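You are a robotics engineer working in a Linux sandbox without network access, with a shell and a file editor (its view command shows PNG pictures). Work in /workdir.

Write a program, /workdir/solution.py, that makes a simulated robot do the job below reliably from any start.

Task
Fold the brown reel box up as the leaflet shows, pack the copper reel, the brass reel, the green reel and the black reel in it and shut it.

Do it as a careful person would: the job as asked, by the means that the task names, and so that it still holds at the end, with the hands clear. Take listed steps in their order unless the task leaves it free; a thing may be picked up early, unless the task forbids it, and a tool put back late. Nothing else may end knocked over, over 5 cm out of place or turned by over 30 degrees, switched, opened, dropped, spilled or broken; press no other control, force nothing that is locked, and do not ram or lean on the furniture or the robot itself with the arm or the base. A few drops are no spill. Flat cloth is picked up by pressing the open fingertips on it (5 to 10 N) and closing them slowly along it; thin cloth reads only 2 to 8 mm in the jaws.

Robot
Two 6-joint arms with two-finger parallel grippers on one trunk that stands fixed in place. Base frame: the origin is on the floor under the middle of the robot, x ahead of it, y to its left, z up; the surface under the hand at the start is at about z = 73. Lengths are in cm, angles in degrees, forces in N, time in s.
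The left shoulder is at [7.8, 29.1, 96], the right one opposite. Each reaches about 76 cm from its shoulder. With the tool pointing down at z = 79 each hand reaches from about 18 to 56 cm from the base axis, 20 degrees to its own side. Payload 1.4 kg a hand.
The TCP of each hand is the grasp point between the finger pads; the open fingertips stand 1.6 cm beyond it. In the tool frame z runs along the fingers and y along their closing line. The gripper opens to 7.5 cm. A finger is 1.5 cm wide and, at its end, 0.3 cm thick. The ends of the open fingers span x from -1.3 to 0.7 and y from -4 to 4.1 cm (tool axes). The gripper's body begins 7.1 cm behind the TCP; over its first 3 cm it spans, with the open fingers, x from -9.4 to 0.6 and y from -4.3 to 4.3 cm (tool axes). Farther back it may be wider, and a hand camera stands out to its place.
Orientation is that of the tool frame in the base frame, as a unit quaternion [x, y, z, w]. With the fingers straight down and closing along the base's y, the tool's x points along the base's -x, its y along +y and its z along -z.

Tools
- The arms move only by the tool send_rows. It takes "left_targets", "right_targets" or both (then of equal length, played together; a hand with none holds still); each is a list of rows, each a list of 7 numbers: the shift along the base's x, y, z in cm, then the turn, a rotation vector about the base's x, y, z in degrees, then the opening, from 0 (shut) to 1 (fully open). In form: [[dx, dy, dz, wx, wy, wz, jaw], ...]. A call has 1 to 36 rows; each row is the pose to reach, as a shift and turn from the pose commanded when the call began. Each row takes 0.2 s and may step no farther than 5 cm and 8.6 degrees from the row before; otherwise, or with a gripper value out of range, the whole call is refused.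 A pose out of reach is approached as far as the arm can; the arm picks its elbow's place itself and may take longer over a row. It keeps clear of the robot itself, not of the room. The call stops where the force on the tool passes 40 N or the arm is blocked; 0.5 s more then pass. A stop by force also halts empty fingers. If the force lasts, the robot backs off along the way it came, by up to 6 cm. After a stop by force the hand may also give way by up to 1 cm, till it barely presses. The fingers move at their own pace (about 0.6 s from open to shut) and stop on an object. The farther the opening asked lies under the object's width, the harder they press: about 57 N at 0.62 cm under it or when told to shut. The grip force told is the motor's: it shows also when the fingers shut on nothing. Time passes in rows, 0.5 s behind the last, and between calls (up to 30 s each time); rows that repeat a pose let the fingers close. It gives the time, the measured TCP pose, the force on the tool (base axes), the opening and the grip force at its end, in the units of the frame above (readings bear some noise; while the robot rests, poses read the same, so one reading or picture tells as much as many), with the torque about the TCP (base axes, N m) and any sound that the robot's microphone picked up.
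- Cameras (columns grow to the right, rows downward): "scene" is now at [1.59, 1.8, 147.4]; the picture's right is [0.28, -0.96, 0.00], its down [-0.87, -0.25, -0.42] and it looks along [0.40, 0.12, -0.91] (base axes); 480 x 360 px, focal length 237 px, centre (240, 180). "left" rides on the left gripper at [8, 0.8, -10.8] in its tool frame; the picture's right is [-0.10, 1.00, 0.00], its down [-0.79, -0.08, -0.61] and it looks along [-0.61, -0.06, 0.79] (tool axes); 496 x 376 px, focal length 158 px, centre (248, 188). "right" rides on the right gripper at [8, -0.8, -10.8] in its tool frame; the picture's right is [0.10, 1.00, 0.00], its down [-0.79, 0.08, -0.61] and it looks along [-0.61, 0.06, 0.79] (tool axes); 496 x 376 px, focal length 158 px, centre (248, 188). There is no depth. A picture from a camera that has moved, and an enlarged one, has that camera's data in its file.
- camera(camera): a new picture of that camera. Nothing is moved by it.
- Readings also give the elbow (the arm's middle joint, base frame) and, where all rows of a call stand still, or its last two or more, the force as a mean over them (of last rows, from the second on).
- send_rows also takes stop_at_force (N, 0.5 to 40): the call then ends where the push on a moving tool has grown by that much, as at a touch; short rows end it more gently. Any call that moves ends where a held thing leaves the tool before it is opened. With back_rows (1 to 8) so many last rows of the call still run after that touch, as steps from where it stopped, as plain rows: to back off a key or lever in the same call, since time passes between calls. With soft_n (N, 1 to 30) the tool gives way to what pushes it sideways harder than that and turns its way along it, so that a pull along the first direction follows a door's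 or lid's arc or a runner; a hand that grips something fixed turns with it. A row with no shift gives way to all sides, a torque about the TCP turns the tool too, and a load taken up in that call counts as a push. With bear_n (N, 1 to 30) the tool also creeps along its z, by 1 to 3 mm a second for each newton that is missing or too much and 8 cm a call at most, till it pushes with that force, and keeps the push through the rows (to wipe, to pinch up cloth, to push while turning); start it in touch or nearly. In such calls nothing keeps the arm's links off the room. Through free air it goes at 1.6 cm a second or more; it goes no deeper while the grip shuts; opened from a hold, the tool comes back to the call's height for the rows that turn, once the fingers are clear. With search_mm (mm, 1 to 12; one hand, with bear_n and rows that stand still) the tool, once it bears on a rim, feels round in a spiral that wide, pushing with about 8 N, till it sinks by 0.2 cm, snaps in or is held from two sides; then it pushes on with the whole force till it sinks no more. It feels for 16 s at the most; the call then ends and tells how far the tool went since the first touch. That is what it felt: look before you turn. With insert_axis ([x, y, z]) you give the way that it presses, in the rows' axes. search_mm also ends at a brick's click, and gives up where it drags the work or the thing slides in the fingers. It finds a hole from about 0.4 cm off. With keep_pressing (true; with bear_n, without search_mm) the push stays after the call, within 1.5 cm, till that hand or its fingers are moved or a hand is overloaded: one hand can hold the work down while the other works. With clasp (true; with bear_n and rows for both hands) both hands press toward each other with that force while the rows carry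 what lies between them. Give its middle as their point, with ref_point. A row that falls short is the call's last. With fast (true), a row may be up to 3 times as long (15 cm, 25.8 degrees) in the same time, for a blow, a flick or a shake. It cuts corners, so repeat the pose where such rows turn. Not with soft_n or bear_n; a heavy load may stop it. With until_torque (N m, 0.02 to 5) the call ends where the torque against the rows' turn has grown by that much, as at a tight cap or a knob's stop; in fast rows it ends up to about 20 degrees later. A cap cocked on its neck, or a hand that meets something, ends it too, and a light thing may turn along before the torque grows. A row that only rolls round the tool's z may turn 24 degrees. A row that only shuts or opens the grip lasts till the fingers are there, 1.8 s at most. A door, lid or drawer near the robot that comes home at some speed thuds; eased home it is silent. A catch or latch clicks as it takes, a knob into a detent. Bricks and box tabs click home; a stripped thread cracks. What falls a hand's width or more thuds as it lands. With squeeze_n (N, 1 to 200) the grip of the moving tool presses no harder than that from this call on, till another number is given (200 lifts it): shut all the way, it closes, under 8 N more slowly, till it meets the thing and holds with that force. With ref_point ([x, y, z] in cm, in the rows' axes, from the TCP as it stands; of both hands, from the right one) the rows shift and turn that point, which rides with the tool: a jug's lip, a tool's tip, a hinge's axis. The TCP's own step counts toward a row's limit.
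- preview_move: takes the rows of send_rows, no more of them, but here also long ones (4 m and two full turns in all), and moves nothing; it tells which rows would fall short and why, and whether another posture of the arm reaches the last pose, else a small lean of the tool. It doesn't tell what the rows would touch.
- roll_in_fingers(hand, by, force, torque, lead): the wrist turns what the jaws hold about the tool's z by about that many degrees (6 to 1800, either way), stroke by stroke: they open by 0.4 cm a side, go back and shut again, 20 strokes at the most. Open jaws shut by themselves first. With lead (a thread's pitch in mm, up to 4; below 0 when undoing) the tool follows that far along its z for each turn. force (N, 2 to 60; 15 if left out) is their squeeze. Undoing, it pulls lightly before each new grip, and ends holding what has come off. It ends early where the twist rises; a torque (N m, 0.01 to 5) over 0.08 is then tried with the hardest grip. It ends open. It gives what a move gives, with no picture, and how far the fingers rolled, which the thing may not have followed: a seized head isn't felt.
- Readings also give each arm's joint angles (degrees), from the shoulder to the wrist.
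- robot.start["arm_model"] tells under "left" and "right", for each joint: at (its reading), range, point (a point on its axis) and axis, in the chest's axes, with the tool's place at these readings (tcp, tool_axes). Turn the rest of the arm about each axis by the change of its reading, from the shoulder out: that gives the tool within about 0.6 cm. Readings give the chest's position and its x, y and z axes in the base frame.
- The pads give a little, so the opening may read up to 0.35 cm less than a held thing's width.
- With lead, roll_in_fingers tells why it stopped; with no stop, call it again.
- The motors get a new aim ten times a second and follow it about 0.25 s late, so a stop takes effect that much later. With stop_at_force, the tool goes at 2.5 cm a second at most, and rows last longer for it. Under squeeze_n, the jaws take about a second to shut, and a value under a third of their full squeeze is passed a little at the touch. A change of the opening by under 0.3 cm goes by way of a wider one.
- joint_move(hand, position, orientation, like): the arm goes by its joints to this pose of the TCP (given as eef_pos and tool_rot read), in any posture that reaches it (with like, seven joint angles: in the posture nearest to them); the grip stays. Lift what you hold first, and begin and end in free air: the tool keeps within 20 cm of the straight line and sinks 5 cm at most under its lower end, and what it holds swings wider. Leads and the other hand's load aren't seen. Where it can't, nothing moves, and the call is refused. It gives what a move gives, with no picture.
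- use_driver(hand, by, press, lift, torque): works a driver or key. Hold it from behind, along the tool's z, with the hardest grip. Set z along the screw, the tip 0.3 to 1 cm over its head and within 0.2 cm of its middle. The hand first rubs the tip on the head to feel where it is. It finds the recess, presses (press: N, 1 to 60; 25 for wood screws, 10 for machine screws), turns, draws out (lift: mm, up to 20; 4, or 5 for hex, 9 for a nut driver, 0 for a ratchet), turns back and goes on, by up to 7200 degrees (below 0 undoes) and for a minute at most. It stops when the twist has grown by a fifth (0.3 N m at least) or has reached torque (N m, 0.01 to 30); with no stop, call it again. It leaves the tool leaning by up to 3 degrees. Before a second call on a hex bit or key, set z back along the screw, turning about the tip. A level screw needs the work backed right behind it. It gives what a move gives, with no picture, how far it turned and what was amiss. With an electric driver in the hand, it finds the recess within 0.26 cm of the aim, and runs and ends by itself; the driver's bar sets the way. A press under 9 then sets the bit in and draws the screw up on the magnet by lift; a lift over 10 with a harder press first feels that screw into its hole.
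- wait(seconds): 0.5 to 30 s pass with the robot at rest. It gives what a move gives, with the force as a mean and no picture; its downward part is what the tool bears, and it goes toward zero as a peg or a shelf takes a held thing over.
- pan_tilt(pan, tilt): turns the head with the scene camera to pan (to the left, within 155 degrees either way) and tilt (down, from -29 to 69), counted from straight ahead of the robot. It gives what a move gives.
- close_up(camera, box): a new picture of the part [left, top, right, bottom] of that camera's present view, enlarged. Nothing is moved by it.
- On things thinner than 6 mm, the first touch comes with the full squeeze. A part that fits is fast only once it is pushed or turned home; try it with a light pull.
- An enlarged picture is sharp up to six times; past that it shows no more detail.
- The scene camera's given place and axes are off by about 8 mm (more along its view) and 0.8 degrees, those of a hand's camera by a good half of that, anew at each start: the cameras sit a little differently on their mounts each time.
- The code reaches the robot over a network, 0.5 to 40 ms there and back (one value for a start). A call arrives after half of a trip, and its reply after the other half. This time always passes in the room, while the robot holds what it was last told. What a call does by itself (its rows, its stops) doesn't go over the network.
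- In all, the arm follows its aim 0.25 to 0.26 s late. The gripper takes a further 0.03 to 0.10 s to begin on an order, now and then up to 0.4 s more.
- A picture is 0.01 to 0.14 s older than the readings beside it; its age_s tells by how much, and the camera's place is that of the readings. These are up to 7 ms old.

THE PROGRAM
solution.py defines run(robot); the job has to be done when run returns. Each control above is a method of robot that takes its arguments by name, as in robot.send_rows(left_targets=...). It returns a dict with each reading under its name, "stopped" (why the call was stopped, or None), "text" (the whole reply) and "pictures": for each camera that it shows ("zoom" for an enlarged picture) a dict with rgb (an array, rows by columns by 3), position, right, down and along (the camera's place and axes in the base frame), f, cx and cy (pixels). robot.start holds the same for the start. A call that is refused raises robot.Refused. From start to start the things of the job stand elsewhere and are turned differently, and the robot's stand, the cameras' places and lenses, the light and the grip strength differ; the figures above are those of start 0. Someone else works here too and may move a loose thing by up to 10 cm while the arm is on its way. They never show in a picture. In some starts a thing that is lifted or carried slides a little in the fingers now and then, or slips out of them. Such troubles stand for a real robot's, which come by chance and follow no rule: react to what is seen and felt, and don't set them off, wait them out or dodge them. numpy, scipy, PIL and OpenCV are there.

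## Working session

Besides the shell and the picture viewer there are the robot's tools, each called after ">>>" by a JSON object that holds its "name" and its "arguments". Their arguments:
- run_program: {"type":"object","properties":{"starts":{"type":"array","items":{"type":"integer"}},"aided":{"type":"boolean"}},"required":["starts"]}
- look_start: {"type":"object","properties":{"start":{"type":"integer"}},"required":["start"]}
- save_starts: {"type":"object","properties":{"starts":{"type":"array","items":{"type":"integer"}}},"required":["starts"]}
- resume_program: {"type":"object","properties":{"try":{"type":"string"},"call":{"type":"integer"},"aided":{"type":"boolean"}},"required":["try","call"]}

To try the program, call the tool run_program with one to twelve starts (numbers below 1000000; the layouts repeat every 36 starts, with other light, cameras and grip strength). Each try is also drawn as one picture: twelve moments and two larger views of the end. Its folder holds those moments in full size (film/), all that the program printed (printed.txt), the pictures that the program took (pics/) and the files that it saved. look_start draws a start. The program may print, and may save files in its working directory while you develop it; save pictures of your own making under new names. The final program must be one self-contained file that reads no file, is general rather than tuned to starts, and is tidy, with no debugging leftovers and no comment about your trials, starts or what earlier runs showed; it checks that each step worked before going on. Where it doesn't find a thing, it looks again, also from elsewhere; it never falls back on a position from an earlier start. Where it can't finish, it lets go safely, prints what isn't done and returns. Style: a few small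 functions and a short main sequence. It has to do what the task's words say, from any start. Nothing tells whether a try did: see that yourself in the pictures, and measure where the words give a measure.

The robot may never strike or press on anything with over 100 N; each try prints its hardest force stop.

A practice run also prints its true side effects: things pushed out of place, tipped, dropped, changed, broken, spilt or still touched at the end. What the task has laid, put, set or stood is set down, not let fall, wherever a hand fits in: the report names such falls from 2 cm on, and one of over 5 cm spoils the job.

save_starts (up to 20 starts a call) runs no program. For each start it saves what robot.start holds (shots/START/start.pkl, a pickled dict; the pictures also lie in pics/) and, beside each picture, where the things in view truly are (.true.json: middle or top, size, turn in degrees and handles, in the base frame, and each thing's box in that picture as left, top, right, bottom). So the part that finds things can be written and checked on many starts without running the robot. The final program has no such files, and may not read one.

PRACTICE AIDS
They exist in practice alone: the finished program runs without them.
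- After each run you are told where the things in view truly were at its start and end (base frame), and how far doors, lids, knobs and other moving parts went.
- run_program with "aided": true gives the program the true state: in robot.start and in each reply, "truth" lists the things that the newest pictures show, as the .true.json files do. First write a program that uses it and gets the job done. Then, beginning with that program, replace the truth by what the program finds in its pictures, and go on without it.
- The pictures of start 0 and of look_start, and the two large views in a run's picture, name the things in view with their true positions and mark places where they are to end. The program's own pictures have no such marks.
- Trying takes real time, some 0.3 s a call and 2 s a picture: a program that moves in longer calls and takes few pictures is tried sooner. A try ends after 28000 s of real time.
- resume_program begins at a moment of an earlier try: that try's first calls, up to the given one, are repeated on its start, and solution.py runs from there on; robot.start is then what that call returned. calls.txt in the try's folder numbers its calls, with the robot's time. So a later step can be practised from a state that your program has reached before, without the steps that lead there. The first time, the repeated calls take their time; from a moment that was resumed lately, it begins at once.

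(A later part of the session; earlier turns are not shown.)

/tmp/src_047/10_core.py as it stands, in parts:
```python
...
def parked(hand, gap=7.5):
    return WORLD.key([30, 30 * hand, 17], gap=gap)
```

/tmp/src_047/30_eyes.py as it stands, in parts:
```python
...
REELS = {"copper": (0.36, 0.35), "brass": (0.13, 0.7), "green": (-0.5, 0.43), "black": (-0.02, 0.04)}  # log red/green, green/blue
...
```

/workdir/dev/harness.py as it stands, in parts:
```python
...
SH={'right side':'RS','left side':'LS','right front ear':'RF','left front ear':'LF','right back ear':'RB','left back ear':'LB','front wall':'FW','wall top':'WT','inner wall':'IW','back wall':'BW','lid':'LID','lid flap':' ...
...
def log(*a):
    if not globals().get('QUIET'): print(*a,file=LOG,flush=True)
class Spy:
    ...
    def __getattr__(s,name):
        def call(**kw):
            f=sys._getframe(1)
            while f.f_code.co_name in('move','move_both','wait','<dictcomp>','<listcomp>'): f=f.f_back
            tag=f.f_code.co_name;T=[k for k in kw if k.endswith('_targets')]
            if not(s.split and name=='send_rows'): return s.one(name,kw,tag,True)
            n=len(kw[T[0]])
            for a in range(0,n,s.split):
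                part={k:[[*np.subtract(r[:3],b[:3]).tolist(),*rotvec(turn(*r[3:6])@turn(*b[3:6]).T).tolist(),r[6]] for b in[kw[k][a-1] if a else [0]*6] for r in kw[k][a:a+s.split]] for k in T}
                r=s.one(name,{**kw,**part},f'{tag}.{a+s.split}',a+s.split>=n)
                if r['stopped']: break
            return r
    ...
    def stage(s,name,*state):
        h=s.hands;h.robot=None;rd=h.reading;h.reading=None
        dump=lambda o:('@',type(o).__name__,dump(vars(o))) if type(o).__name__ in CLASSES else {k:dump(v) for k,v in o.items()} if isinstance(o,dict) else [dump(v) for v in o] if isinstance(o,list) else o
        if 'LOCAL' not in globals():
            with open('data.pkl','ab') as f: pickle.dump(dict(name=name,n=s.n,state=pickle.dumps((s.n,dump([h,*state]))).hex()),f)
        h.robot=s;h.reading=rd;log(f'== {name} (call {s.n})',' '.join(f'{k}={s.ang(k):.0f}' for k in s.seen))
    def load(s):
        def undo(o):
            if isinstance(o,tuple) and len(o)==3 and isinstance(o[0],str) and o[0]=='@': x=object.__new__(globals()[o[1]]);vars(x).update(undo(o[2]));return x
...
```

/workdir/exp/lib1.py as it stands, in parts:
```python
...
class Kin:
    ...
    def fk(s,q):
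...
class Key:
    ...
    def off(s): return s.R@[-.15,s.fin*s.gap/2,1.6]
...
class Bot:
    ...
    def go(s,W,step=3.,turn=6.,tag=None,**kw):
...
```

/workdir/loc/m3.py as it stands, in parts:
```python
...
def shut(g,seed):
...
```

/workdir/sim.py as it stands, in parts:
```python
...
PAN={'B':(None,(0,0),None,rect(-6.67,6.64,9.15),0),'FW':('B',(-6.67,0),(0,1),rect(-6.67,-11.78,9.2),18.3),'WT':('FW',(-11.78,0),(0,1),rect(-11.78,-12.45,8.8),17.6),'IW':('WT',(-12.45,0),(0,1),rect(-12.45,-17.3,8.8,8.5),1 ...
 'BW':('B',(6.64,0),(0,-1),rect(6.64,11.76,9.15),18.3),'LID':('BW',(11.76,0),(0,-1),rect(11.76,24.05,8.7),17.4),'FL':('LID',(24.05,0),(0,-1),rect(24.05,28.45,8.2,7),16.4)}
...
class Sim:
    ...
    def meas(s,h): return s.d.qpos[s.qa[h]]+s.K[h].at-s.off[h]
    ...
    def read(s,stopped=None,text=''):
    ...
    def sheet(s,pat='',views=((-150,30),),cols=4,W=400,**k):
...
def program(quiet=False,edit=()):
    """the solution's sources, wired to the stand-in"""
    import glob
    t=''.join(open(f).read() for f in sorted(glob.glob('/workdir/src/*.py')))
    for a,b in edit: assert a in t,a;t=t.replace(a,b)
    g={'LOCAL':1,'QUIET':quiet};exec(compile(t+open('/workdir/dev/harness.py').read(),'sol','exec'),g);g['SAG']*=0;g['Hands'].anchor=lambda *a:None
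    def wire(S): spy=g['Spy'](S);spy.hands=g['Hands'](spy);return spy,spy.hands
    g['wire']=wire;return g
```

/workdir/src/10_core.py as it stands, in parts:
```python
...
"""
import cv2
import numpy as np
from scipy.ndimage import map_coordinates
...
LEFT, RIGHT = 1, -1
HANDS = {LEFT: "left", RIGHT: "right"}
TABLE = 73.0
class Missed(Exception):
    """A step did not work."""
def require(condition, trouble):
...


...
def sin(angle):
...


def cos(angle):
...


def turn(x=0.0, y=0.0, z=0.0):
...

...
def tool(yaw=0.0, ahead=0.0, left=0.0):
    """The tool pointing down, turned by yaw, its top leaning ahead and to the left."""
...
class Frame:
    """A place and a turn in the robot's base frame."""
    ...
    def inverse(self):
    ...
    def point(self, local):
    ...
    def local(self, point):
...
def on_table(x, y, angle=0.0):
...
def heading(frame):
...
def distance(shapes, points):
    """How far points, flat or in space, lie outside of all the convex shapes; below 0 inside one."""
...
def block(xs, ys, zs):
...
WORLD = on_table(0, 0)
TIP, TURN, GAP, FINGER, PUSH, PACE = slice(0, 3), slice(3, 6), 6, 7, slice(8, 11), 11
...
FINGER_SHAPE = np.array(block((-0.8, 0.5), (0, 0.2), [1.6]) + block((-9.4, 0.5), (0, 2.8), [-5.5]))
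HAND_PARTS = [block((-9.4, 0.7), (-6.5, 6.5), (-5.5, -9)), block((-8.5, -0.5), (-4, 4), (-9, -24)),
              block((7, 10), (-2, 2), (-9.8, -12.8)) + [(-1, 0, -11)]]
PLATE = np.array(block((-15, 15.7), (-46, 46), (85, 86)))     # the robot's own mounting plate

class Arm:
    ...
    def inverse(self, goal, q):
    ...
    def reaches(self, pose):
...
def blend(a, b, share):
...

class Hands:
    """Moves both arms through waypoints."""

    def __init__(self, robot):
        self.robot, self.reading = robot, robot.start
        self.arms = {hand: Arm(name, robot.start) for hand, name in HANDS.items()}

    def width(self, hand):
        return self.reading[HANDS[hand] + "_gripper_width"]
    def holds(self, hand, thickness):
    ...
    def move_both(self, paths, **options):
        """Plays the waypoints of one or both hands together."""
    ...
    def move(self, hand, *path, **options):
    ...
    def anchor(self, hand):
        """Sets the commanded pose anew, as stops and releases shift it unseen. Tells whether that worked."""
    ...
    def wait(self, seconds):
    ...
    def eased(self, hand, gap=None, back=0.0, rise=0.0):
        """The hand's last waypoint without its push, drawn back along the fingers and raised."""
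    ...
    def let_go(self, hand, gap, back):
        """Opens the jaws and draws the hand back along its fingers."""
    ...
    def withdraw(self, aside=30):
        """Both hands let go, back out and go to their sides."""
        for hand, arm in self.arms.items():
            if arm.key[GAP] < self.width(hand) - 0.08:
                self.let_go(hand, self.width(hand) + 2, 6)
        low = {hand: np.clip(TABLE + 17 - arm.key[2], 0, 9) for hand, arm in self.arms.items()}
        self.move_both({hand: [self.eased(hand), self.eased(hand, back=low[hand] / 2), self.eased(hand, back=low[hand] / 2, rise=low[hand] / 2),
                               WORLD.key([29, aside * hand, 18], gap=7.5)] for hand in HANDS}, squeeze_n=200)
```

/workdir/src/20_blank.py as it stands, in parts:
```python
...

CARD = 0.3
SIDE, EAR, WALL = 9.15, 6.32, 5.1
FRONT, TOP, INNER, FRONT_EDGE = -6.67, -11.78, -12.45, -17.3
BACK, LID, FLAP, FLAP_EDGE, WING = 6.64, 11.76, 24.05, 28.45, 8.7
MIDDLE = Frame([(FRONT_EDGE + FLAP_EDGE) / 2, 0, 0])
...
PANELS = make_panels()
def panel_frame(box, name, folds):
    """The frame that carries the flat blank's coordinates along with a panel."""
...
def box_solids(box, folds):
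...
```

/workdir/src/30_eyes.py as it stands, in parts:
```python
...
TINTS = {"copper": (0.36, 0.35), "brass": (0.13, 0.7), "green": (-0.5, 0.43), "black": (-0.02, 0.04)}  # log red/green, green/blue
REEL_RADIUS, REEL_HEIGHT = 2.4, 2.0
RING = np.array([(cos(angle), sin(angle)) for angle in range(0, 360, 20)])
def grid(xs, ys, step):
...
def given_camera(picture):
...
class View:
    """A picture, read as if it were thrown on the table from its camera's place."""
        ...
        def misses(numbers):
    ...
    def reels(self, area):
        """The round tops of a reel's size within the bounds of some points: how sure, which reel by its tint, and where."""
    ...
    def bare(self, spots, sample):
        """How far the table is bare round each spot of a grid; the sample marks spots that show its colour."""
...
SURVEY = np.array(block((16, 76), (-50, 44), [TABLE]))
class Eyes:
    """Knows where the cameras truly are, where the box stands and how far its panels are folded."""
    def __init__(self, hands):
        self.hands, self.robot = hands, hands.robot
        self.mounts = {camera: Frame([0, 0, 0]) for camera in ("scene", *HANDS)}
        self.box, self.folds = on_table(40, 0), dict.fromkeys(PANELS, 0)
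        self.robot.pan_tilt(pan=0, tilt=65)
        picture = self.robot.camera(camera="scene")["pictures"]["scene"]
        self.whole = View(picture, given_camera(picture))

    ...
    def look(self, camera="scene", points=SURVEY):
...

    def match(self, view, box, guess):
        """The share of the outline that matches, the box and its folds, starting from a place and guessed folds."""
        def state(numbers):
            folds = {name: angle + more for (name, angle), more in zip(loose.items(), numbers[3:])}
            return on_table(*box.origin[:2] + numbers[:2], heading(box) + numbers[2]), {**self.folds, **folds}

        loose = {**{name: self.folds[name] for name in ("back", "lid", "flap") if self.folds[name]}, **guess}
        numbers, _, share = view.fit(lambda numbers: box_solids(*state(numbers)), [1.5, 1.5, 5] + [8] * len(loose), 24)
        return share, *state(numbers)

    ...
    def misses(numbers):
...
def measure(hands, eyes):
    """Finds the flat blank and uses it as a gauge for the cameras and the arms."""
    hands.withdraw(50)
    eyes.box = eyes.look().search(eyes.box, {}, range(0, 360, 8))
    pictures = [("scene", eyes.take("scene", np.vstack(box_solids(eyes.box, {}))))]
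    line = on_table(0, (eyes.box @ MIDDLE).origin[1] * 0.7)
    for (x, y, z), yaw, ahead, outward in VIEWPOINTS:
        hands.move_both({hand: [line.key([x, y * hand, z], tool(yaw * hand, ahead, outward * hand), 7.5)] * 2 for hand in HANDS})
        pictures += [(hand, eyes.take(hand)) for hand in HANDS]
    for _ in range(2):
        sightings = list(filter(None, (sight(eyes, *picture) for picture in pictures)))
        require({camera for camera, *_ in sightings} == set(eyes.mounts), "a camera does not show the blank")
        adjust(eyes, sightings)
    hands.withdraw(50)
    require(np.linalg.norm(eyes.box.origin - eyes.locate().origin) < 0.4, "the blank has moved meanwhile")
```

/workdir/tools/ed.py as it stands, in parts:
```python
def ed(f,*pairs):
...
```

View /workdir/pics/m.png

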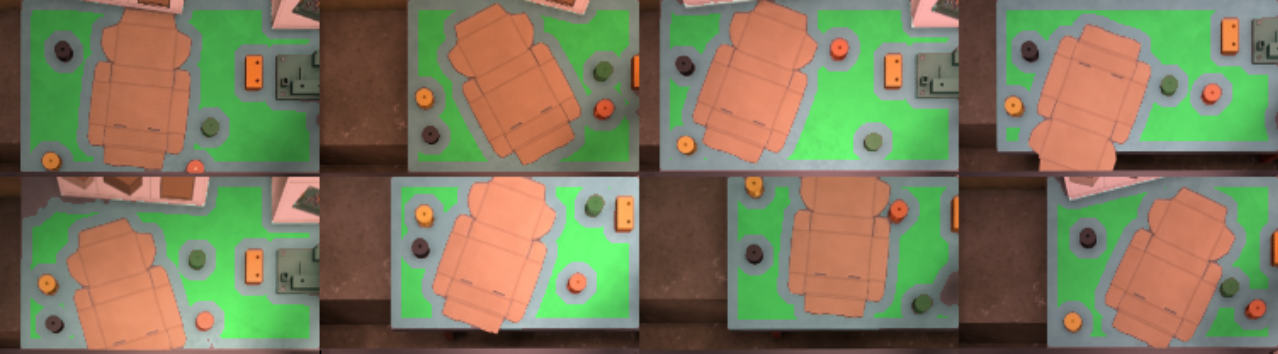

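```bash
cd /workdir && cat > src/40_place.py <<'E'


# ---------------------------------------------------------------- the reels

HAND_POINTS = np.vstack([(np.linspace(FINGER_SHAPE[:4], FINGER_SHAPE[4:], 8).reshape(-1, 3) + [0, 3.6, 0]) * [1, side, 1]
                         for side in (1, -1)] + HAND_PARTS)
PLACES = {"copper": (-2.3, -4.2), "brass": (2.6, 4.2), "green": (2.6, -1.9), "black": (-2.3, 1.9)}
PACKING_LEAN = 22


def on_reel(spot, yaw, lean, height=0.0, gap=0.0, pace=4.5):
    """The fingers on a reel, with the hand leaning toward its camera."""
    return on_table(*spot, yaw).key([lean / 70 - 0.3, 0, 0.65 + height], tool(0, -lean), gap, pace=pace)


def grip_at(hands, hand, spot, obstacles, leans):
    """A yaw and a lean with which the hand reaches a reel at the spot and keeps clear of the obstacles, or None."""
    for lean in leans:
        for yaw in sorted(-hand * np.arange(-45, 151, 15), key=abs):
            key = on_reel(spot, yaw, lean)
            pose = Frame(key[TIP], tool(*key[TURN])) @ Frame([0, 0, -1.6])
            if distance([PLATE, *obstacles], pose.point(HAND_POINTS)).min() > 0.8 and all(
                    hands.arms[hand].reaches(Frame([0, 0, height]) @ pose) for height in (6, 0)):
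                return yaw, lean


def obstacles_for(eyes, name):
    ring = np.vstack([np.insert(RING * REEL_RADIUS, 2, height, axis=1) for height in (0, REEL_HEIGHT)])
    return [on_table(*spot).point(ring) for other, spot in eyes.reels.items() if other != name] + [
        solid for solid in box_solids(eyes.box, eyes.folds) if solid[:, 2].max() > TABLE + 1]


def find_reel(hands, eyes, name):
    """Looks for a reel from the head, then from the hands. Gives the hand on its side."""
    eyes.survey()
    for x, y in ((32, 32), (34, 16), (50, 16), (52, 32)):
        if name not in eyes.reels:
            hands.move_both({hand: [WORLD.key([x, y * hand, 20], tool(0, 25 - x), 7.5)] for hand in HANDS})
            seen = sorted(reel for hand in HANDS for reel in eyes.look(hand).reels(SURVEY))
            eyes.reels.update({other: spot for _, other, spot in seen if other == name})
    require(name in eyes.reels, f"the {name} reel is not to be seen")
    return LEFT if eyes.reels[name][1] > (eyes.box @ MIDDLE).origin[1] else RIGHT


def pick_reel(hands, eyes, hand, name, grip):
    """Goes over the reel, looks whether it still lies there, and takes it."""
    spot = eyes.reels[name]
    hands.move(hand, on_reel([spot[0], hand * max(spot[1] * hand, 24)], *grip, 9, 7.2), on_reel(spot, *grip, 6, 7.2))
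    seen = [(np.linalg.norm(place - spot), place) for _, other, place in eyes.look(hand).reels(spot + RING * 11)
            if other == name or np.linalg.norm(place - spot) < 1.5]
    moved, place = min(seen, default=(0, spot))
    require(moved < 1.5, "the reel has been moved")
    spot = (spot + place) / 2
    hands.move(hand, on_reel(spot, *grip, 2.5, 7.2), *[on_reel(spot, *grip, 0, gap, 0.8) for gap in (7.2, 7.2, 5.5, 4.5, 0, 0)],
               on_reel(spot, *grip, 3.2, pace=1.5), squeeze_n=200)
    require(hands.holds(hand, 2 * REEL_RADIUS), "the reel is not in the jaws")


def put_reel(hands, hand, spot, grip, floor):
    """Lowers the reel till it stands, and lets go."""
    hands.move(hand, on_reel(spot, *grip, floor + 2.5, pace=2), on_reel(spot, *grip, floor - 0.2, pace=0.7))
    require(hands.holds(hand, 2 * REEL_RADIUS), "the reel has slipped")
    hands.move(hand, *[on_reel(spot, *grip, floor + height, 2 * REEL_RADIUS + 0.7, 1.5) for height in (0, 0, 0, 0, 7)])
    hands.anchor(hand)


def set_aside(hands, eyes, name, zone):
    """Puts a reel on the nearest bare spot outside of the zone from where it can be packed."""
    hand, spots = find_reel(hands, eyes, name), grid((22, 62), (-46, 44), 0.5)
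    obstacles, off_box = obstacles_for(eyes, name), distance(box_solids(eyes.box, eyes.folds), spots)
    grip = grip_at(hands, hand, eyes.reels[name], obstacles, (PACKING_LEAN, 35, 48))
    require(grip, f"the {name} reel is out of reach")
    room = eyes.table.bare(spots, (off_box > 1) & (off_box < 8))
    free = (room > 3.4) & (distance(zone, spots) > REEL_RADIUS + 1.6) & (abs(spots[..., 0] - 41) < 14)
    cost = np.linalg.norm(spots - eyes.reels[name], axis=-1) - 3 * np.minimum(room, 5)
    for goal in spots[free][cost[free].argsort()][:600:40]:
        release = grip_at(hands, hand, goal, obstacles, grip[1:])
        if release and grip_at(hands, hand, goal, obstacles, [PACKING_LEAN]):
            pick_reel(hands, eyes, hand, name, grip)
            hands.move(hand, on_reel(goal, *release, 3.2, pace=3))
            return put_reel(hands, hand, goal, release, 0)
    raise Missed(f"there is no room for the {name} reel")


def in_box(eyes, name):
    return name in eyes.reels and distance(box_solids(eyes.box, eyes.folds)[:1], eyes.reels[name]) < -1.5


def pack_reel(hands, eyes, name):
    hand = find_reel(hands, eyes, name)
    box = eyes.locate()
    if in_box(eyes, name):
        return
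    grip = grip_at(hands, hand, eyes.reels[name], obstacles_for(eyes, name), [PACKING_LEAN])
    if not grip:
        set_aside(hands, eyes, name, [box.point(ELBOW_ROOM)])
        return pack_reel(hands, eyes, name)
    pick_reel(hands, eyes, hand, name, grip)
    u, v, _ = box.local([*eyes.reels[name], TABLE])
    out, beside, place = box.point([(u, hand * max(v * hand, 17), 0), (0, 18 * hand, 0), (*PLACES[name], 0)])[:, :2]
    level = heading(box), PACKING_LEAN
    hands.move(hand, on_reel(out, *grip, 3.2, pace=3), on_reel(beside, *level, 3.5, pace=3),
               on_reel(beside + (place - beside) / 5, *level, 7, pace=2), on_reel(place, *level, 7, pace=3))
    put_reel(hands, hand, place, level, CARD)
    eyes.survey()
    require(in_box(eyes, name), "the reel is not to be seen in the box")


# ---------------------------------------------------------------- the working place

ELBOW_ROOM = block((-12, 25), (-16, 16), [0])


def slide_way(box, goal, share):
    return blend(box @ MIDDLE, goal @ MIDDLE, share) @ MIDDLE.inverse()


def slide_box(hands, box, goal, apart):
    """Both hands press their fingertips on the card and slide it to the goal."""
    across = turn(z=-heading(slide_way(box, goal, 0.5))) @ [0, apart, 0]

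    def at(hand, share, height, down=0.0, pull=0.0, pace=4.5):
        spot, later = (slide_way(box, goal, share + more).point(across * hand + [0, 0, height]) for more in (0, 0.01))
        push = pull * (later - spot) / np.linalg.norm(later - spot) - [0, 0, down]
        return Frame(spot).key([0, 0, 0], tool(0, min(34 - spot[0], 0), (20 - apart) * hand), push=push, pace=pace)

    hands.move_both({hand: [at(hand, 0, 8), at(hand, 0, 1.3), at(hand, 0, CARD, 3, pace=0.35), at(hand, 0, CARD, 9),
                            *[at(hand, share, CARD, 9, 4.5, 1.5) for share in np.linspace(0, 1, 5)],
                            at(hand, 1, CARD, 6), at(hand, 1, CARD), at(hand, 1, 8)] for hand in HANDS})


def place_box(hands, eyes):
    """Brings the box straight before the robot, where both hands reach it; reels in its way are set aside first."""
    goal = on_table(33.2, np.clip((eyes.locate() @ MIDDLE).origin[1], -5, 4))
    for _ in range(12):
        box = eyes.box
        zone = [goal.point(ELBOW_ROOM)] + [solid for share in np.linspace(0.1, 1, 19)
                                           for solid in box_solids(slide_way(box, goal, share), eyes.folds)]
        in_the_way = [name for name, spot in eyes.reels.items() if distance(zone, spot) < REEL_RADIUS + 0.5]
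        if in_the_way:
            set_aside(hands, eyes, in_the_way[0], zone)
            eyes.survey()
        elif abs(heading(box)) < 5 and all(abs(box.origin - goal.origin) < [0.8, 1.5, 1]):
            return box
        else:
            slide_box(hands, box, slide_way(box, goal, min(1, 45 / abs(heading(box)))), 5 if any(eyes.folds.values()) else 11.7)
        eyes.locate()
    raise Missed("the box does not slide into place")
E
cat > src/50_fold.py <<'E'


# ---------------------------------------------------------------- the sides and their ears

def pin_floor(box, hand):
    """Waypoints that set the shut fingertips on the box's floor and hold it down."""
    u, v, axes = -2.5, 3.5 * hand, tool(0, 0, 25 * hand)
    return [box.key([u, v, 8], axes), box.key([u, v, 1.3], axes),
            box.key([u, v, CARD], axes, push=(0, 0, -3), pace=0.35), box.key([u, v, CARD], axes, push=(0, -2 * hand, -14))]


def start_side(hands, box, hand):
    """Lifts a side off the table: one fingertip stands on the floor, the other pad takes the edge up."""
    def standing(height, lean, gap, force, pace=1):
        return box.key([-1, 11.3 * hand, height], tool(0, 0, lean * hand), gap, 0, (0, 0, -force), pace)

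    def rocking(lean, gap, force):
        return box.key([-1, 8.35 * hand, CARD], tool(0, 0, lean * hand), gap, -hand, (0, 0, -force), 1)

    hands.move_both({-hand: [hands.eased(-hand), parked(-hand)], hand: [
        standing(8, 3, 7.4, 0, 4.5), standing(1.2, 3, 7.4, 0, 4.5), standing(0.15, 3.5, 7.4, 3, 0.35),
        standing(0.15, 3.5, 7.4, 18), standing(0.15, 3.5, 6.9, 18), standing(0.15, 3.2, 6.4, 19),
        standing(0.15, 2.6, 6, 20), standing(0.15, 2, 5.6, 20), standing(0.15, 2, 5.6, 20)]}, squeeze_n=15)
    hands.move(hand, rocking(-3, 5.2, 20), rocking(-12, 4.8, 20), rocking(-24, 4.3, 19))
    hands.move(hand, rocking(-14, 4.3, 2))
    hands.move(hand, rocking(-12, 7, 0), standing(4, 0, 7.4, 0, 3), squeeze_n=200)
    hands.anchor(hand)


def raise_side(hands, box, hand):
    """Slips the shut fingers under the lifted side and folds it well past upright."""
    def at(out, height, inward=0.0, up=0.0, pace=1.2):
        return box.key([-1, (SIDE + out) * hand, height], tool(0, -5, 12 * hand), push=(0, -inward * hand, up), pace=pace)

    def arc(angle, force, radius=3.9):
        return at(radius * cos(angle) + 0.5 * sin(angle), 0.15 + radius * sin(angle), force * sin(angle), force * cos(angle))

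    hands.move_both({hand: [at(6.5, 4, pace=4), at(6.5, 1.2, pace=4), at(6.5, 0.25)], -hand: pin_floor(box, -hand)})
    hands.move(hand, at(5.2, 0.25, 3), at(4.9, 0.6, 7), at(4.2, 1.8, 6, 2), arc(60, 4), arc(90, 4), arc(115, 4),
               arc(140, 5), arc(150, 10, 4.3))
    hands.wait(5)
    hands.move(hand, arc(140, 3), arc(100, 0), at(3, 5, pace=3))


def fold_side(hands, eyes, hand):
    side, box = ("side", hand), place_box(hands, eyes)
    if eyes.folds[side] < 20:
        start_side(hands, box, hand)
        box = eyes.locate({side: 8})
    raise_side(hands, box, hand)
    hands.withdraw()
    eyes.locate(*[{side: angle, ("ear", hand, -1): -angle / 8, ("ear", hand, 1): -angle / 8} for angle in (82, 50, 5)])
    require(eyes.folds[side] > 76, "the side does not stand")


def roll_ear(hands, box, hand, end):
    """Grips the ear at the front (-1) or back (+1) end of a side and rolls it well past square."""
    most, dwell = (153, 5) if end > 0 else (142, 1.5)

    def at(angle, gap, height=2.8):
        bearing = -hand * (angle if end > 0 else 180 - angle)
        axes = turn(z=np.clip(bearing, -most, most)) @ tool(0, -33 * (end < 0))
        side = box @ Frame([EAR * end, SIDE * hand, 0.15], turn(x=-2 * hand))
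        return side.key([3.4 * cos(bearing), 3.4 * sin(bearing), height], axes, gap, pace=3)

    hands.move(hand, at(-10, 5, 7), at(-10, 5), at(5 - 5 * end, 2), *[at(15 - 15 * end, 0)] * 2)
    hands.move(hand, *[at(angle, 0) for angle in np.linspace(45, most, 5)])
    require(hands.holds(hand, CARD), "the ear is not in the jaws")
    hands.wait(dwell)
    hands.move(hand, at(most - 5, 1), at(130, 1.6), at(108, 2.5, 4), at(95, 3, 7))


def fold_ears(hands, eyes, hand):
    hands.move(-hand, *pin_floor(place_box(hands, eyes), -hand))
    for end in (-1, 1):
        if eyes.folds["ear", hand, end] < 60:
            roll_ear(hands, eyes.locate(), hand, end)
            eyes.folds["ear", hand, end] = 82
    hands.withdraw()


# ---------------------------------------------------------------- the front wall

def on_side(box, tip=0, gap=0, height=2.4, down=0, back=0, lean=8):
    """The left hand's grip on the left side of the tray, which is tipped back by so much."""
    side = panel_frame(box, ("side", LEFT), {"floor": tip, ("side", LEFT): -lean})
    return side.key([3.2, SIDE, height], tool(0, -22), gap, push=(-back, 0, -down) @ side.axes, pace=3)


def at_front(box, u, height, ahead=0.0, up=0.0, gap=0.0, lean=-10, tip=0, pace=1.5):
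    """The tip of the right hand's farther finger at the front wall."""
    floor = panel_frame(box, "floor", {"floor": tip})
    return floor.key([u, -2.5, height], turn(y=-tip) @ tool(90, lean, -28), gap, -1, (ahead, 0, up), pace)


def on_front(box, hand, height=1.5, gap=0.0, down=0.0):
    """A hand's grip on the finished front wall."""
    return box.key([-6.3, 2.5 * hand, height], tool(-90 * hand, 0, 28 * hand), gap, push=(0, 0, -down))


def tip_tray(hands, box):
    """The left hand grips the left side and tips the tray back, so that the front comes off the table."""
    hands.move_both({LEFT: [on_side(box, 0, 4, 8), on_side(box, 0, 4), *[on_side(box)] * 3],
                     RIGHT: [box.key([-9, -20, 16], tool(90, 0, -20))]})
    require(hands.holds(LEFT, CARD), "the side is not in the jaws")
    hands.move(LEFT, *[on_side(box, tip, down=3) for tip in (10, 25, 45)])


def lift_front(hands, box):
    """The right hand gets behind the front wall and keeps it up while the tray comes down again."""
    def behind(angle, tip):
        return at_front(box, FRONT - 8.8 * cos(angle) - 0.5, 0.15 + 8.8 * sin(angle), 2.5 * sin(angle), 2.5 * cos(angle), tip=tip)

    hands.move(RIGHT, box.key([-12.5, -12, 20], tool(90, -10, -20)), at_front(box, -13, 20, pace=4), at_front(box, -12.5, 15, pace=3))
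    hands.move_both({LEFT: [*[on_side(box, tip, down=5, back=2) for tip in (45, 45, 30, 15, 0)],
                            on_side(box, -1.5, down=11, back=1.5, lean=0)],
                     RIGHT: [behind(15, 45), behind(35, 45), behind(55, 30), behind(70, 15), behind(82, 0)]})


def roll_front(hands, box):
    """The right hand strokes the inner wall over the ears and down."""
    at = partial(at_front, box)
    hands.move(RIGHT, at(-5.7, 8, 7, -2), at(-4.3, 7, 8, -5, 2), at(-3.3, 5.5, 6, -9, 5), at(-3.6, 4, 2, -11, 4.5, -5),
               at(-4.4, 2.2, 0, -9, 3.5, 0), at(-5.3, 1.7, 0, -7, 2, 0), *[at(-6.3, 1.5, 0, -3, 0, 0)] * 3)
    hands.move(LEFT, on_side(box, lean=0))
    hands.let_go(LEFT, 2.5, 6)


def press_front(hands, box):
    """The left hand presses on the wall's top and the right one squeezes it, so that the tabs click home."""
    def at(height, down=0.0, pace=4.5):
        return box.key([-6.2, 6.5, height], tool(-25, 10, 25), push=(0, 0, -down), pace=pace)

    hands.move(RIGHT, *[on_front(box, RIGHT)] * 3, squeeze_n=10)
    hands.move(LEFT, at(9), at(6.6), at(5.5, 3, 0.4), at(5.4, 15))
    hands.move(LEFT, at(5.4, 27))
    hands.move(RIGHT, *[on_front(box, RIGHT)] * 2, squeeze_n=200)
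    hands.move(LEFT, at(5.5), at(9))


def fold_front(hands, eyes):
    tip_tray(hands, place_box(hands, eyes))
    box = eyes.box
    eyes.locate(*[{"floor": tip, "back": tip} for tip in (42, 20, 0)])
    tip = eyes.folds["floor"]
    eyes.box, eyes.folds["floor"], eyes.folds["back"] = box, 0, 12
    require(tip > 33, "the tray has not tipped")
    lift_front(hands, box)
    roll_front(hands, box)
    eyes.folds.update({name: 90 for name in PANELS if name in ("front", "top", "inner") or name[0] in ("side", "ear")})
    press_front(hands, eyes.locate())
    require(hands.holds(RIGHT, DOUBLE_WALL), "the inner wall is not down")


# ---------------------------------------------------------------- the back wall and the lid's panels

def hold_front(hands, eyes, hand, x):
    """The hand takes the front wall, unless it holds it, and slides the box to that distance from the robot."""
    if not hands.holds(hand, DOUBLE_WALL):
        hands.withdraw()
        at = partial(on_front, eyes.locate(), hand)
        hands.move(hand, at(9, 5), at(gap=5), at(gap=2), at(), at())
    hands.move(hand, on_front(on_table(x, np.clip(eyes.box.origin[1], -5, 4)), hand, down=2))
    require(hands.holds(hand, DOUBLE_WALL), "the front wall is not in the jaws")
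    return eyes.locate()


def raise_back(hands, eyes, hand, edge, most):
    """The shut fingers get under the lid's edge and lift it round till the back wall has taken its crease."""
    def at(angle, v, force=0.0, pace=2.0):
        tip = box.local(panel_frame(box, "lid", {"back": min(angle, 90), "lid": max(angle - 90, 0)}).point([19.5, v * hand, -0.4]))
        push = force * np.array([-sin(angle), -hand * max(cos(angle), 0) / 2, cos(angle)])
        return box.key(tip, tool(0, 0, 54 * hand), push=push, pace=pace)

    box, v = hold_front(hands, eyes, -hand, 31), edge - 2.5
    hands.move(hand, at(40, edge + 4, pace=4), at(7, edge + 2, pace=4), at(7, v),
               *[at(angle, v, 3) for angle in np.linspace(20, most, 6)])
    hands.wait(2)
    hands.move(hand, at(90, v, pace=3), at(52, v, pace=3), at(52, edge + 3, pace=3))
    eyes.locate({"back": 42, "lid": 12}, {"back": 15, "lid": 5})
    require(eyes.folds["back"] + eyes.folds["lid"] > 38, "the back wall has not come up")


def at_crease(box, hand, name, folds):
    """Gives waypoints on the flap or a wing, by how far the lid is still raised and the panel folded."""
    hinge, outward, slant = ([FLAP, 4 * hand, 0.15], 0, 42) if name == "flap" else ([18.4, WING * hand, 0.15], 90, 30)

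    def at(raised, fold, gap, roll=None, radius=3.0, finger=0, force=0.0, down=0.0, pace=3.0):
        lid = panel_frame(box, "lid", {part: folds[part] * raised for part in ("back", "lid")})
        axes = turn(y=90 - (fold if roll is None else roll)) @ tool(-90 * hand, 0, slant * hand)
        push = (-force * sin(fold), 0, force * cos(fold) - down)
        crease = lid @ Frame(hinge, turn(z=outward * hand))
        return crease.key([radius * cos(fold), 0, radius * sin(fold)], axes, gap, finger * hand, push, pace)

    return at


def grip_panel(hands, hand, at):
    hands.move(hand, at(1, 22, 6, 42, 7, pace=4.5), at(1, -15, 6, 38), at(1, 5, 2.5, 38), *[at(1, 38, 0)] * 2)


def fold_flap(hands, eyes):
    """Rolls the flap only just past square: its spring has to hold the lid shut."""
    raise_back(hands, eyes, LEFT, 13, 128)
    at = at_crease(eyes.box, LEFT, "flap", eyes.folds)
    grip_panel(hands, LEFT, at)
    require(hands.holds(LEFT, CARD), "the flap is not in the jaws")
    hands.move(LEFT, at(0.6, 70, 0), at(0.25, 90, 0, down=1), at(0, 103, 0, down=2), at(0.15, 85, 0), at(0.3, 70, 3, 80),
               at(0.3, 75, 5, 85, 10, pace=4))
    eyes.folds.update(back=16, lid=6, flap=50)


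def fold_wing(hands, eyes, hand):
    """Grips a wing, lays the lid on the table, rolls the wing over and presses it flat."""
    def pressing(fold, gap, roll, force):
        return at(0, fold, gap, roll, 3.1, 1, force)

    at = at_crease(hold_front(hands, eyes, -hand, 31), hand, "wing", eyes.folds)
    grip_panel(hands, hand, at)
    hands.move(hand, at(0.6, 70, 0), at(0.25, 100, 0, down=1), at(0, 122, 0, down=2))
    hands.move(hand, pressing(130, 1, 114, 7), pressing(155, 2.5, 105, 8), pressing(168, 3, 96, 12))
    hands.wait(1)
    hands.move(hand, pressing(155, 4, 95, 3), pressing(115, 6, 95, 1), at(0, 110, 6, 100, 14, 1, pace=4), parked(hand))
    eyes.locate(*[{("wing", hand): angle} for angle in (90, 55, 10)])
    require(eyes.folds["wing", hand] > 80, "the wing does not stand")


def stand_lid(hands, eyes):
    """Raises the back wall again and moves the box to where the reels can be put in."""
    raise_back(hands, eyes, RIGHT, 8.8, 104)
    hands.move(RIGHT, parked(RIGHT))
    hold_front(hands, eyes, LEFT, 36)
    hands.withdraw()


# ---------------------------------------------------------------- shutting the lid

def turn_box(hands, box, goal):
    """The left hand takes the front wall and slides the box round to the goal."""
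    def at(place, height=2.9, gap=0.0, down=0.0):
        return place.key([-6.3, 1, height], tool(-90), gap, push=(0, 0, -down))

    hands.move(LEFT, at(box, 9, 5), at(box, gap=4), at(box, gap=2), *[at(box)] * 2)
    require(hands.holds(LEFT, DOUBLE_WALL), "the front wall is not in the jaws")
    hands.move(LEFT, *[at(blend(box, goal, share), down=2) for share in np.linspace(0, 1, 5)], at(goal))
    hands.let_go(LEFT, 3.5, 6)


def from_behind(box, u, height, ahead=0.0, down=0.0, pace=2.0):
    """Both tips of the open left hand, which leans back over the lid."""
    return box.key([u, 0, height], tool(180, 48), 7.4, push=(-ahead, 0, -down), pace=pace)


def before_front(box, u, height, ahead=0.0, down=0.0, gap=0.0, lean=45, pace=3.0):
    """The tip of the right hand's inner finger at the front of the box."""
    return box.key([u, 0, height], tool(-90, -lean), gap, 1, (ahead, 0, -down), pace)


def lower_lid(hands, box):
    """The right hand stands against the front wall; the left one brings the lid over."""
    at = partial(from_behind, box)
    hands.move(LEFT, box.key([2, 0, 19], tool(-120, 10), 7.4), box.key([20, 0, 20], tool(180, 35), 7.4))
    hands.move_both({RIGHT: [before_front(box, -8.5, 9), before_front(box, -8.5, 3.5), before_front(box, -6.9, 3.5)],
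                     LEFT: [at(23, 17, pace=4), at(22, 11, pace=4)]})
    hands.move(LEFT, at(15.5, 13.2, 1.5), at(8, 14.5, 2), at(3.3, 12, 2.5, 1.2, 1.5), at(1.7, 9, 1.5, 3.2, 1.2))


def tuck_flap(hands, box):
    """One right fingertip takes over the lid, the other one folds the flap behind the front wall; the left hand backs the box."""
    def at(u, *way, **how):
        return before_front(box, u + deeper, *way, **how)

    deeper = 0.0
    hands.move(RIGHT, at(-11, 4.5), at(-10, 14.5, lean=35), at(-2, 14.5, gap=5, lean=10), at(-2, 10.6, 0, 2, 5, 5, pace=1))
    hands.move(LEFT, *[from_behind(box, *spot, pace=3) for spot in ((3, 9.3), (8.7, 7), (8.7, 3.8), (7.5, 3.8))])
    hands.move_both({RIGHT: [at(-1.9, 10.8, 4, 2.5, 3.5, 38, pace=1)], LEFT: [from_behind(box, 7.5, 3.8, 1.5)]})
    for span in (9.3, 8.8, 8.3):
        deeper += box.local(hands.tip(LEFT))[0] - box.local(hands.tip(RIGHT))[0] - span
        hands.move(RIGHT, at(-1.9, 10.8, 4, 2.5, 3.5, 38, pace=0.5), at(-2.5, 8.2, 4.5, 3, 3.5, 39, pace=0.5))
        if box.local(hands.tip(RIGHT))[2] < 8.8:
            break
        hands.move(RIGHT, at(-1.9, 10.8, 4, 2.5, 3.5, 38, pace=1))
    deeper /= 2
    hands.move_both({RIGHT: [at(-3.3, 7.1, 0, 4, 4.2, 15, pace=1.5), at(-3.4, 5.2, 0, 8, 4.7, 2, pace=1)],
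                     LEFT: [from_behind(box, 7.5, 3.8)]})
    hands.wait(6)


def shut_lid(hands, eyes):
    """Turns the box's hinge to the left, so that each hand has an end of it, and shuts the lid."""
    goal = on_table(36, -2, 98)
    turn_box(hands, eyes.locate(), goal)
    eyes.box = goal
    lower_lid(hands, eyes.locate())
    tuck_flap(hands, eyes.box)
    hands.withdraw()
    hands.wait(2)
    eyes.locate({"back": 90, "lid": 90, "flap": 90}, {"back": 85, "lid": 55, "flap": 60}, {})
    require(eyes.folds["back"] + eyes.folds["lid"] > 172, "the lid stands open")
E
cat > src/60_main.py <<'E'


# ---------------------------------------------------------------- the job

STEPS = [("find the blank", measure),
         *[(f"fold the {name} side up", partial(fold_side, hand=hand)) for hand, name in HANDS.items()],
         *[(f"fold the {name} ears in", partial(fold_ears, hand=hand)) for hand, name in HANDS.items()],
         ("fold the front wall over the ears", fold_front),
         ("raise the back wall and fold the flap", fold_flap),
         *[(f"fold the {name} wing", partial(fold_wing, hand=hand)) for hand, name in HANDS.items()],
         ("stand the lid up", stand_lid),
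         *[(f"pack the {name} reel", partial(pack_reel, name=name)) for name in PLACES],
         ("shut the lid", shut_lid)]


def attempt(hands, eyes, what, step):
    """Tries a step a few times; after each miss both hands let go. Tells whether it worked."""
    for _ in range(5):
        try:
            step(hands, eyes)
            return True
        except Missed as trouble:
            print(f"Could not {what}: {trouble}.")
            hands.retreat()
    return False


def run(robot):
    hands = Hands(robot)
    eyes = Eyes(hands)
    for index, (what, step) in enumerate(STEPS):
        if not attempt(hands, eyes, what, step):
            print("Not done:", "; ".join(what for what, _ in STEPS[index:]))
            return
    print("The box is folded, packed and shut.")
E
PYTHONPATH=tools python3 - <<'E'
from ed import *
F='src/10_core.py'
ed(F,'import cv2\n','from contextlib import suppress\nfrom functools import partial\n\nimport cv2\n','(-46, 46), (85, 86)))     #','(-46, 46), (TABLE, 86.5)))  #','WORLD.key([29, aside * hand, 18], gap=7.5)','parked(hand, aside)',
'''class Hands:''','''def parked(hand, aside=30):
    return WORLD.key([29, aside * hand, 18], gap=7.5)


class Hands:''')
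open(F,'a').write('''
    def retreat(self):
        """Withdraws, even if the way out is stopped at first."""
        for _ in range(3):
            with suppress(Missed):
                return self.withdraw()
''')
ed('src/20_blank.py','CARD = 0.3','CARD, DOUBLE_WALL = 0.3, 0.9')
ed('src/30_eyes.py','''    def match(''','''    def survey(self):
        """Looks over the whole table, with the arms out of the way, and notes where the reels lie."""
        self.hands.withdraw(50)
        self.table = self.look()
        self.reels = {name: spot for _, name, spot in sorted(self.table.reels(SURVEY))}

    def match(''','''dict.fromkeys(PANELS, 0)
''','''dict.fromkeys(PANELS, 0)
        self.table, self.reels = None, {}
''','''    hands.withdraw(50)
    eyes.box = eyes.look().search''','''    eyes.survey()
    eyes.box = eyes.table.search''','''    hands.withdraw(50)
    require(np''','''    eyes.survey()
    require(np''')
E
cat >> sim.py <<'E'
class Cam(Sim):
    """stand-in with cameras, a whole layout and the real arms' error model"""
    COL=dict(copper=(225,150,100),brass=(215,185,85),green=(85,150,92),black=(72,72,70))
    def __init__(s,start,seed=0,var=1,rest={},box=None,reels={}):
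        import json,glob
        T={t['name']:t for n in(start,) for f in glob.glob(f'/workdir/shots/{n}/pics/*.true.json') for t in json.load(open(f))['things']};b=T['brown reel box'];s.blk=np.array(T.get('slide block',{'centre':[55,b['centre'][1]-36]})['centre'][:2])
        super().__init__(box or (*b['centre'][:2],b['yaw']+90),seed,var,rest,reels=[reels.get(n) or T.get(n+' reel',{'centre':(60,-35)})['centre'] for n in REELS])
    def shot(s,pos,R,f,c,size,gpos=None,gR=None):
        m,d=s.m,s.d;im=np.zeros((size[1]*2,size[0]*2,3),'u1');im[:]=(110,105,85);a=np.arange(16)*np.pi/8;ring=np.c_[np.cos(a),np.sin(a),0*a];bx,by=s.blk
        def fill(P,col):
            L=(np.array(P,float)-pos)@R;A,B=L[L[:,2]>=1],L[L[:,2]<1]
            if len(B) and len(A): A=np.r_[A,(A[:,None]+(B-A[:,None])*((A[:,None,2:]-1)/(A[:,None,2:]-B[:,2:]))).reshape(-1,3)]
            if len(A): cv2.fillConvexPoly(im,cv2.convexHull((((c+f*A[:,:2]/A[:,2:])*2-.5)*4).round().astype('i4')),col,8,2)
        fill([(x,y,73) for x in(bx-33,bx+45) for y in(by+68.5,-120)],(128,140,148));fill([(bx+x,by+y,z) for x in(-4.5,4.5) for y in(-2.2,2.2) for z in(73,74.6)],(230,170,70));L=[]
        for i,n in enumerate(s.gn):
            t,z=m.geom_type[i],m.geom_size[i]
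            if t==0 or (t==2 and z[0]<.002) or (('cam' in n or 'stalk' in n) and np.linalg.norm(d.geom_xpos[i]*100-pos)<7): continue
            if t==7: k=m.geom_dataid[i];P=m.mesh_vert[m.mesh_vertadr[k]:][:m.mesh_vertnum[k]]
            elif t==6: P=np.array([(x,y,w) for x in(-1,1) for y in(-1,1) for w in(-1,1)])*z
            else: P=np.r_[ring*z[0]+[0,0,z[1] or z[0]],ring*z[0]-[0,0,z[1] or z[0]]]
            P=(P@d.geom_xmat[i].reshape(3,3).T+d.geom_xpos[i])*100;L.append((P[:,2].mean()+4*(n in REELS)+20*('_' in n)-9*(n in('BW','LB','RB','LS','RS')),n,P))
        for _,n,P in sorted(L,key=lambda l:l[0]):
            if n in REELS: fill(P,tuple(.6*v for v in s.COL[n]));fill(P[:16],s.COL[n])
            else: fill(P,(220,185,140) if n in PAN else (225,225,230) if 'link' in n else (65,65,68))
        gR=R if gR is None else gR;return dict(rgb=cv2.resize(im,size,interpolation=cv2.INTER_AREA),position=pos if gpos is None else gpos,right=gR[:,0],down=gR[:,1],along=gR[:,2],f=f,cx=c[0],cy=c[1])
    def close_up(s,camera,box):
        k=480/(box[2]-box[0]);R=np.array([[0,-1,0],[-.9066,0,-.422],[.422,0,-.9066]]).T;p=np.array([1.9,0,147.4])
        return dict(s.read(),pictures={'zoom':s.shot(p+[.4,-.3,-.8],Rot.from_rotvec([.3,-.4,.5],degrees=True).as_matrix()@R,220*k,(np.array([240,180])-box[:2])*k,(480,360),p,R)})
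    def camera(s,camera):
        if camera=='scene': return dict(s.read(),pictures={'scene':s.close_up(0,[0,0,480,360])['pictures']['zoom']})
        h=1 if camera=='left' else -1;M=Rot.from_matrix(np.array([[-.1*h,1,0],[-.79,-.08*h,-.61],[-.61,-.06*h,.79]]).T).as_matrix();c=np.array([8,.8*h,-10.8]);p,R,_=s.K[camera].fk(s.meas(camera)+s.off[camera]);g,G,_=s.K[camera].fk(s.meas(camera))
        return dict(s.read(),pictures={camera:s.shot(p+R@c,R@M,158,np.array([248,188]),(496,376),g+G@c,G@M)})
E
PYTHONPATH=tools python3 - <<'E'
from ed import *
ed('dev/harness.py',"in('move','move_both','wait',","in('move','move_both','wait','let_go',")
open('dev/harness.py','a').write('''
PN={'front':'FW','back':'BW','lid':'LID','flap':'FL',**{(n,h):c+k for n,k in(('side','S'),('wing','W')) for h,c in((1,'L'),(-1,'R'))}}
_locate,_match,_survey=Eyes.locate,Eyes.match,Eyes.survey;SHARES=[]
def match(s,view,*a): r=_match(s,view,*a);SHARES.append(r[0]);match.view=view;return r
def locate(s,*G):
    SHARES.clear();before=dict(box=(s.box.origin,s.box.axes),folds=dict(s.folds),G=G);tag=sys._getframe(1).f_code.co_name
    try: return _locate(s,*G)
    finally:
        spy=s.robot;b=spy.box();A=lambda k:spy.T.get('brown reel box '+{v:n for n,v in SH.items()}[k],{}).get('now',np.nan)
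        log(f'   see {tag}',np.array(SHARES),'err %.1f,%.1f,%.1f'%(*(s.box.origin-b.origin)[:2],heading(s.box)-heading(b)),*[f'{k}={s.folds[n]:.0f}/{A(k):.0f}' for n,k in PN.items() if s.folds[n]!=before['folds'][n]],*[f"tip={s.folds['floor']:.0f}"]*bool(s.folds['floor']))
        if 'LOCAL' not in globals():
            v=match.view
            with open('looks.pkl','ab') as f: pickle.dump(dict(before,tag=tag,n=spy.n,T=dict(spy.T),view={**vars(v),'rgb':v.rgb.round().astype('u1'),'camera':(v.camera.origin,v.camera.axes)}),f)
def survey(s):
    _survey(s);T=s.robot.T;log('   reels',*[n[:2]+('(%.1f,%.1f,%.1f)'%tuple(np.subtract(T[n+' reel']['centre'],[0,0,74])) if n+' reel' in T else '')+(':%.1f'%np.linalg.norm(s.reels[n]-T[n+' reel']['centre'][:2]) if n in s.reels and n+' reel' in T else ':?') for n in TINTS])
Eyes.locate,Eyes.match,Eyes.survey=locate,match,survey
def steps(robot,first=0,last=99,tries=5,resume=False,prepare=None):
    spy=Spy(robot)
    if resume: H,E=spy.load();E.hands,E.robot=H,spy;p=spy.camera(camera='scene')['pictures']['scene'];E.whole=View(p,given_camera(p))
    else: H=spy.hands=Hands(spy);E=Eyes(H)
    if prepare: prepare(spy,H,E)
    steps.spy=spy;steps.misses=[]
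    for i,(what,step) in list(enumerate(STEPS))[first:last]:
        for t in range(tries):
            try: step(H,E);break
            except Missed as e: log('!!! MISSED',what,e);steps.misses.append(f'{i}:{str(e)[:28]}');H.retreat()
        else: return False
        keep=E.hands,E.robot,E.whole,E.table;E.hands=E.robot=E.whole=E.table=None;spy.stage(str(i+1),E);E.hands,E.robot,E.whole,E.table=keep
    return True
''')
E
: > dev/lid.py; rm dev/e[1-4].py; cat > dev/all.py <<'E'
def run(robot): print(steps(robot,tries=3),steps.misses)
E
cat > loc/full.py <<'E'
# usage: full.py start [first last] [regex] -> /tmp/full.log ; full.py a:b -> summary over layouts
import sys;sys.path.insert(0,'/workdir');from mc import *
import time
REST=[{},{},dict(LS=83),dict(RS=83),dict(LF=76,LB=89),dict(RF=76,RB=89),dict(FW=90,WT=90,IW=90,BW=15),dict(BW=16,LID=6,FL=50),dict(LW=92),dict(RW=92),dict(BW=41,LID=9)]
def trial(g,start,first=0,last=99,seed=None,more={},box=None,reels={},tries=3):
    seed=start if seed is None else seed;rest={k:v for r in REST[:first+1] for k,v in r.items()};rest.update(more);r=np.random.default_rng(seed)
    if first>1 and not box: box=(33.2 if first<7 else 31 if first<10 else 36,r.choice([-5,4,0]),r.normal(0,1));reels={**dict(copper=(30,-30),green=(42,-30),brass=(30,26),black=(42,26)),**{n:(box[0]+u,box[1]+v) for n,(u,v) in list(g['PLACES'].items())[:max(0,first-10)]},**reels}
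    S=trial.S=Cam(start,seed,1,rest,box,reels)
    def prepare(spy,H,E):
        if first:
            E.box=spy.box();E.mounts['scene']=g['given_camera'](p:=S.camera('scene')['pictures']['scene']).inverse()@g['Frame'](p['position']+[.4,-.3,-.8],g['turn'](.3,-.4,.5)@g['given_camera'](p).axes)
            N={**g['PN'],'top':'WT','inner':'IW',**{('ear',h,e):a+b for h,a in((1,'L'),(-1,'R')) for e,b in((1,'B'),(-1,'F'))}};E.folds.update({n:rest[k] for n,k in N.items() if k in rest});E.survey()
    ok=g['steps'](S,first,last,tries,prepare=prepare);return f"{start}:{'ok' if ok else 'FAIL'}{g['steps'].misses or ''}t{S.d.time:.0f}"
class Part:
    def __init__(s,*a,**k): s.a,s.k=a,k
    def __call__(s,g,start): return trial(g,start%36,*s.a,seed=start,**s.k)
if __name__=='__main__':
    a=sys.argv[1:];rng=[int(x) for x in a[1:3]]
    if ':' in a[0]:
        from mc import _one
        with mp.Pool(2) as p:
            for r in p.imap(_one,[(Part(*rng),eval(a[3]) if len(a)>3 else (),s) for s in range(*map(int,a[0].split(':')))]): print(r,end=' | ',flush=True)
    else:
        g=program();f=open('/tmp/full.log','w');g['log']=lambda *t:print(*t,file=f,flush=True);t=time.time();print(trial(g,int(a[0])%36,*rng,seed=int(a[0])),time.time()-t)
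        if len(a)>3: trial.S.sheet(a[3],**eval('dict(%s)'%(a+[''])[4]))
E
sed -i "s/g\['Hands'\].anchor=lambda \*a:None/g['Hands'].anchor=lambda *a:True/" sim.py; python3 loc/full.py 0; grep -v '^#' /tmp/full.log | cut -c1-150 | head -90
```

```text
0:FAIL['1:the copper reel is out of re', '1:the copper reel is out of re', '1:the copper reel is out of re']t30 8.738887548446655
   reels co(19.8,-11.7,-0.0):? br(21.8,30.1,-0.0):0.6 gr(32.0,-16.0,-0.0):0.9 bl(53.9,26.8,-0.0):0.6
   reels co(19.8,-11.7,-0.0):0.2 br(21.8,30.1,-0.0):0.1 gr(32.0,-16.0,-0.0):0.2 bl(53.9,26.8,-0.0):0.2
   see measure [1.] err -0.1,-0.0,-0.1
== 1 (call 23) 
   see place_box [1.] err -0.1,-0.0,-0.1
   reels co(19.8,-11.7,-0.0):0.2 br(21.8,30.1,-0.0):0.1 gr(32.0,-16.0,-0.0):0.2 bl(53.9,26.8,-0.0):0.2
!!! MISSED fold the left side up the copper reel is out of reach
   see place_box [1.] err -0.1,-0.0,-0.1
   reels co(19.8,-11.7,-0.0):0.2 br(21.8,30.1,-0.0):0.1 gr(32.0,-16.0,-0.0):0.2 bl(53.9,26.8,-0.0):0.2
!!! MISSED fold the left side up the copper reel is out of reach
   see place_box [1.] err -0.1,-0.0,-0.1
   reels co(19.8,-11.7,-0.0):0.2 br(21.8,30.1,-0.0):0.1 gr(32.0,-16.0,-0.0):0.2 bl(53.9,26.8,-0.0):0.2
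!!! MISSED fold the left side up the copper reel is out of reach
```

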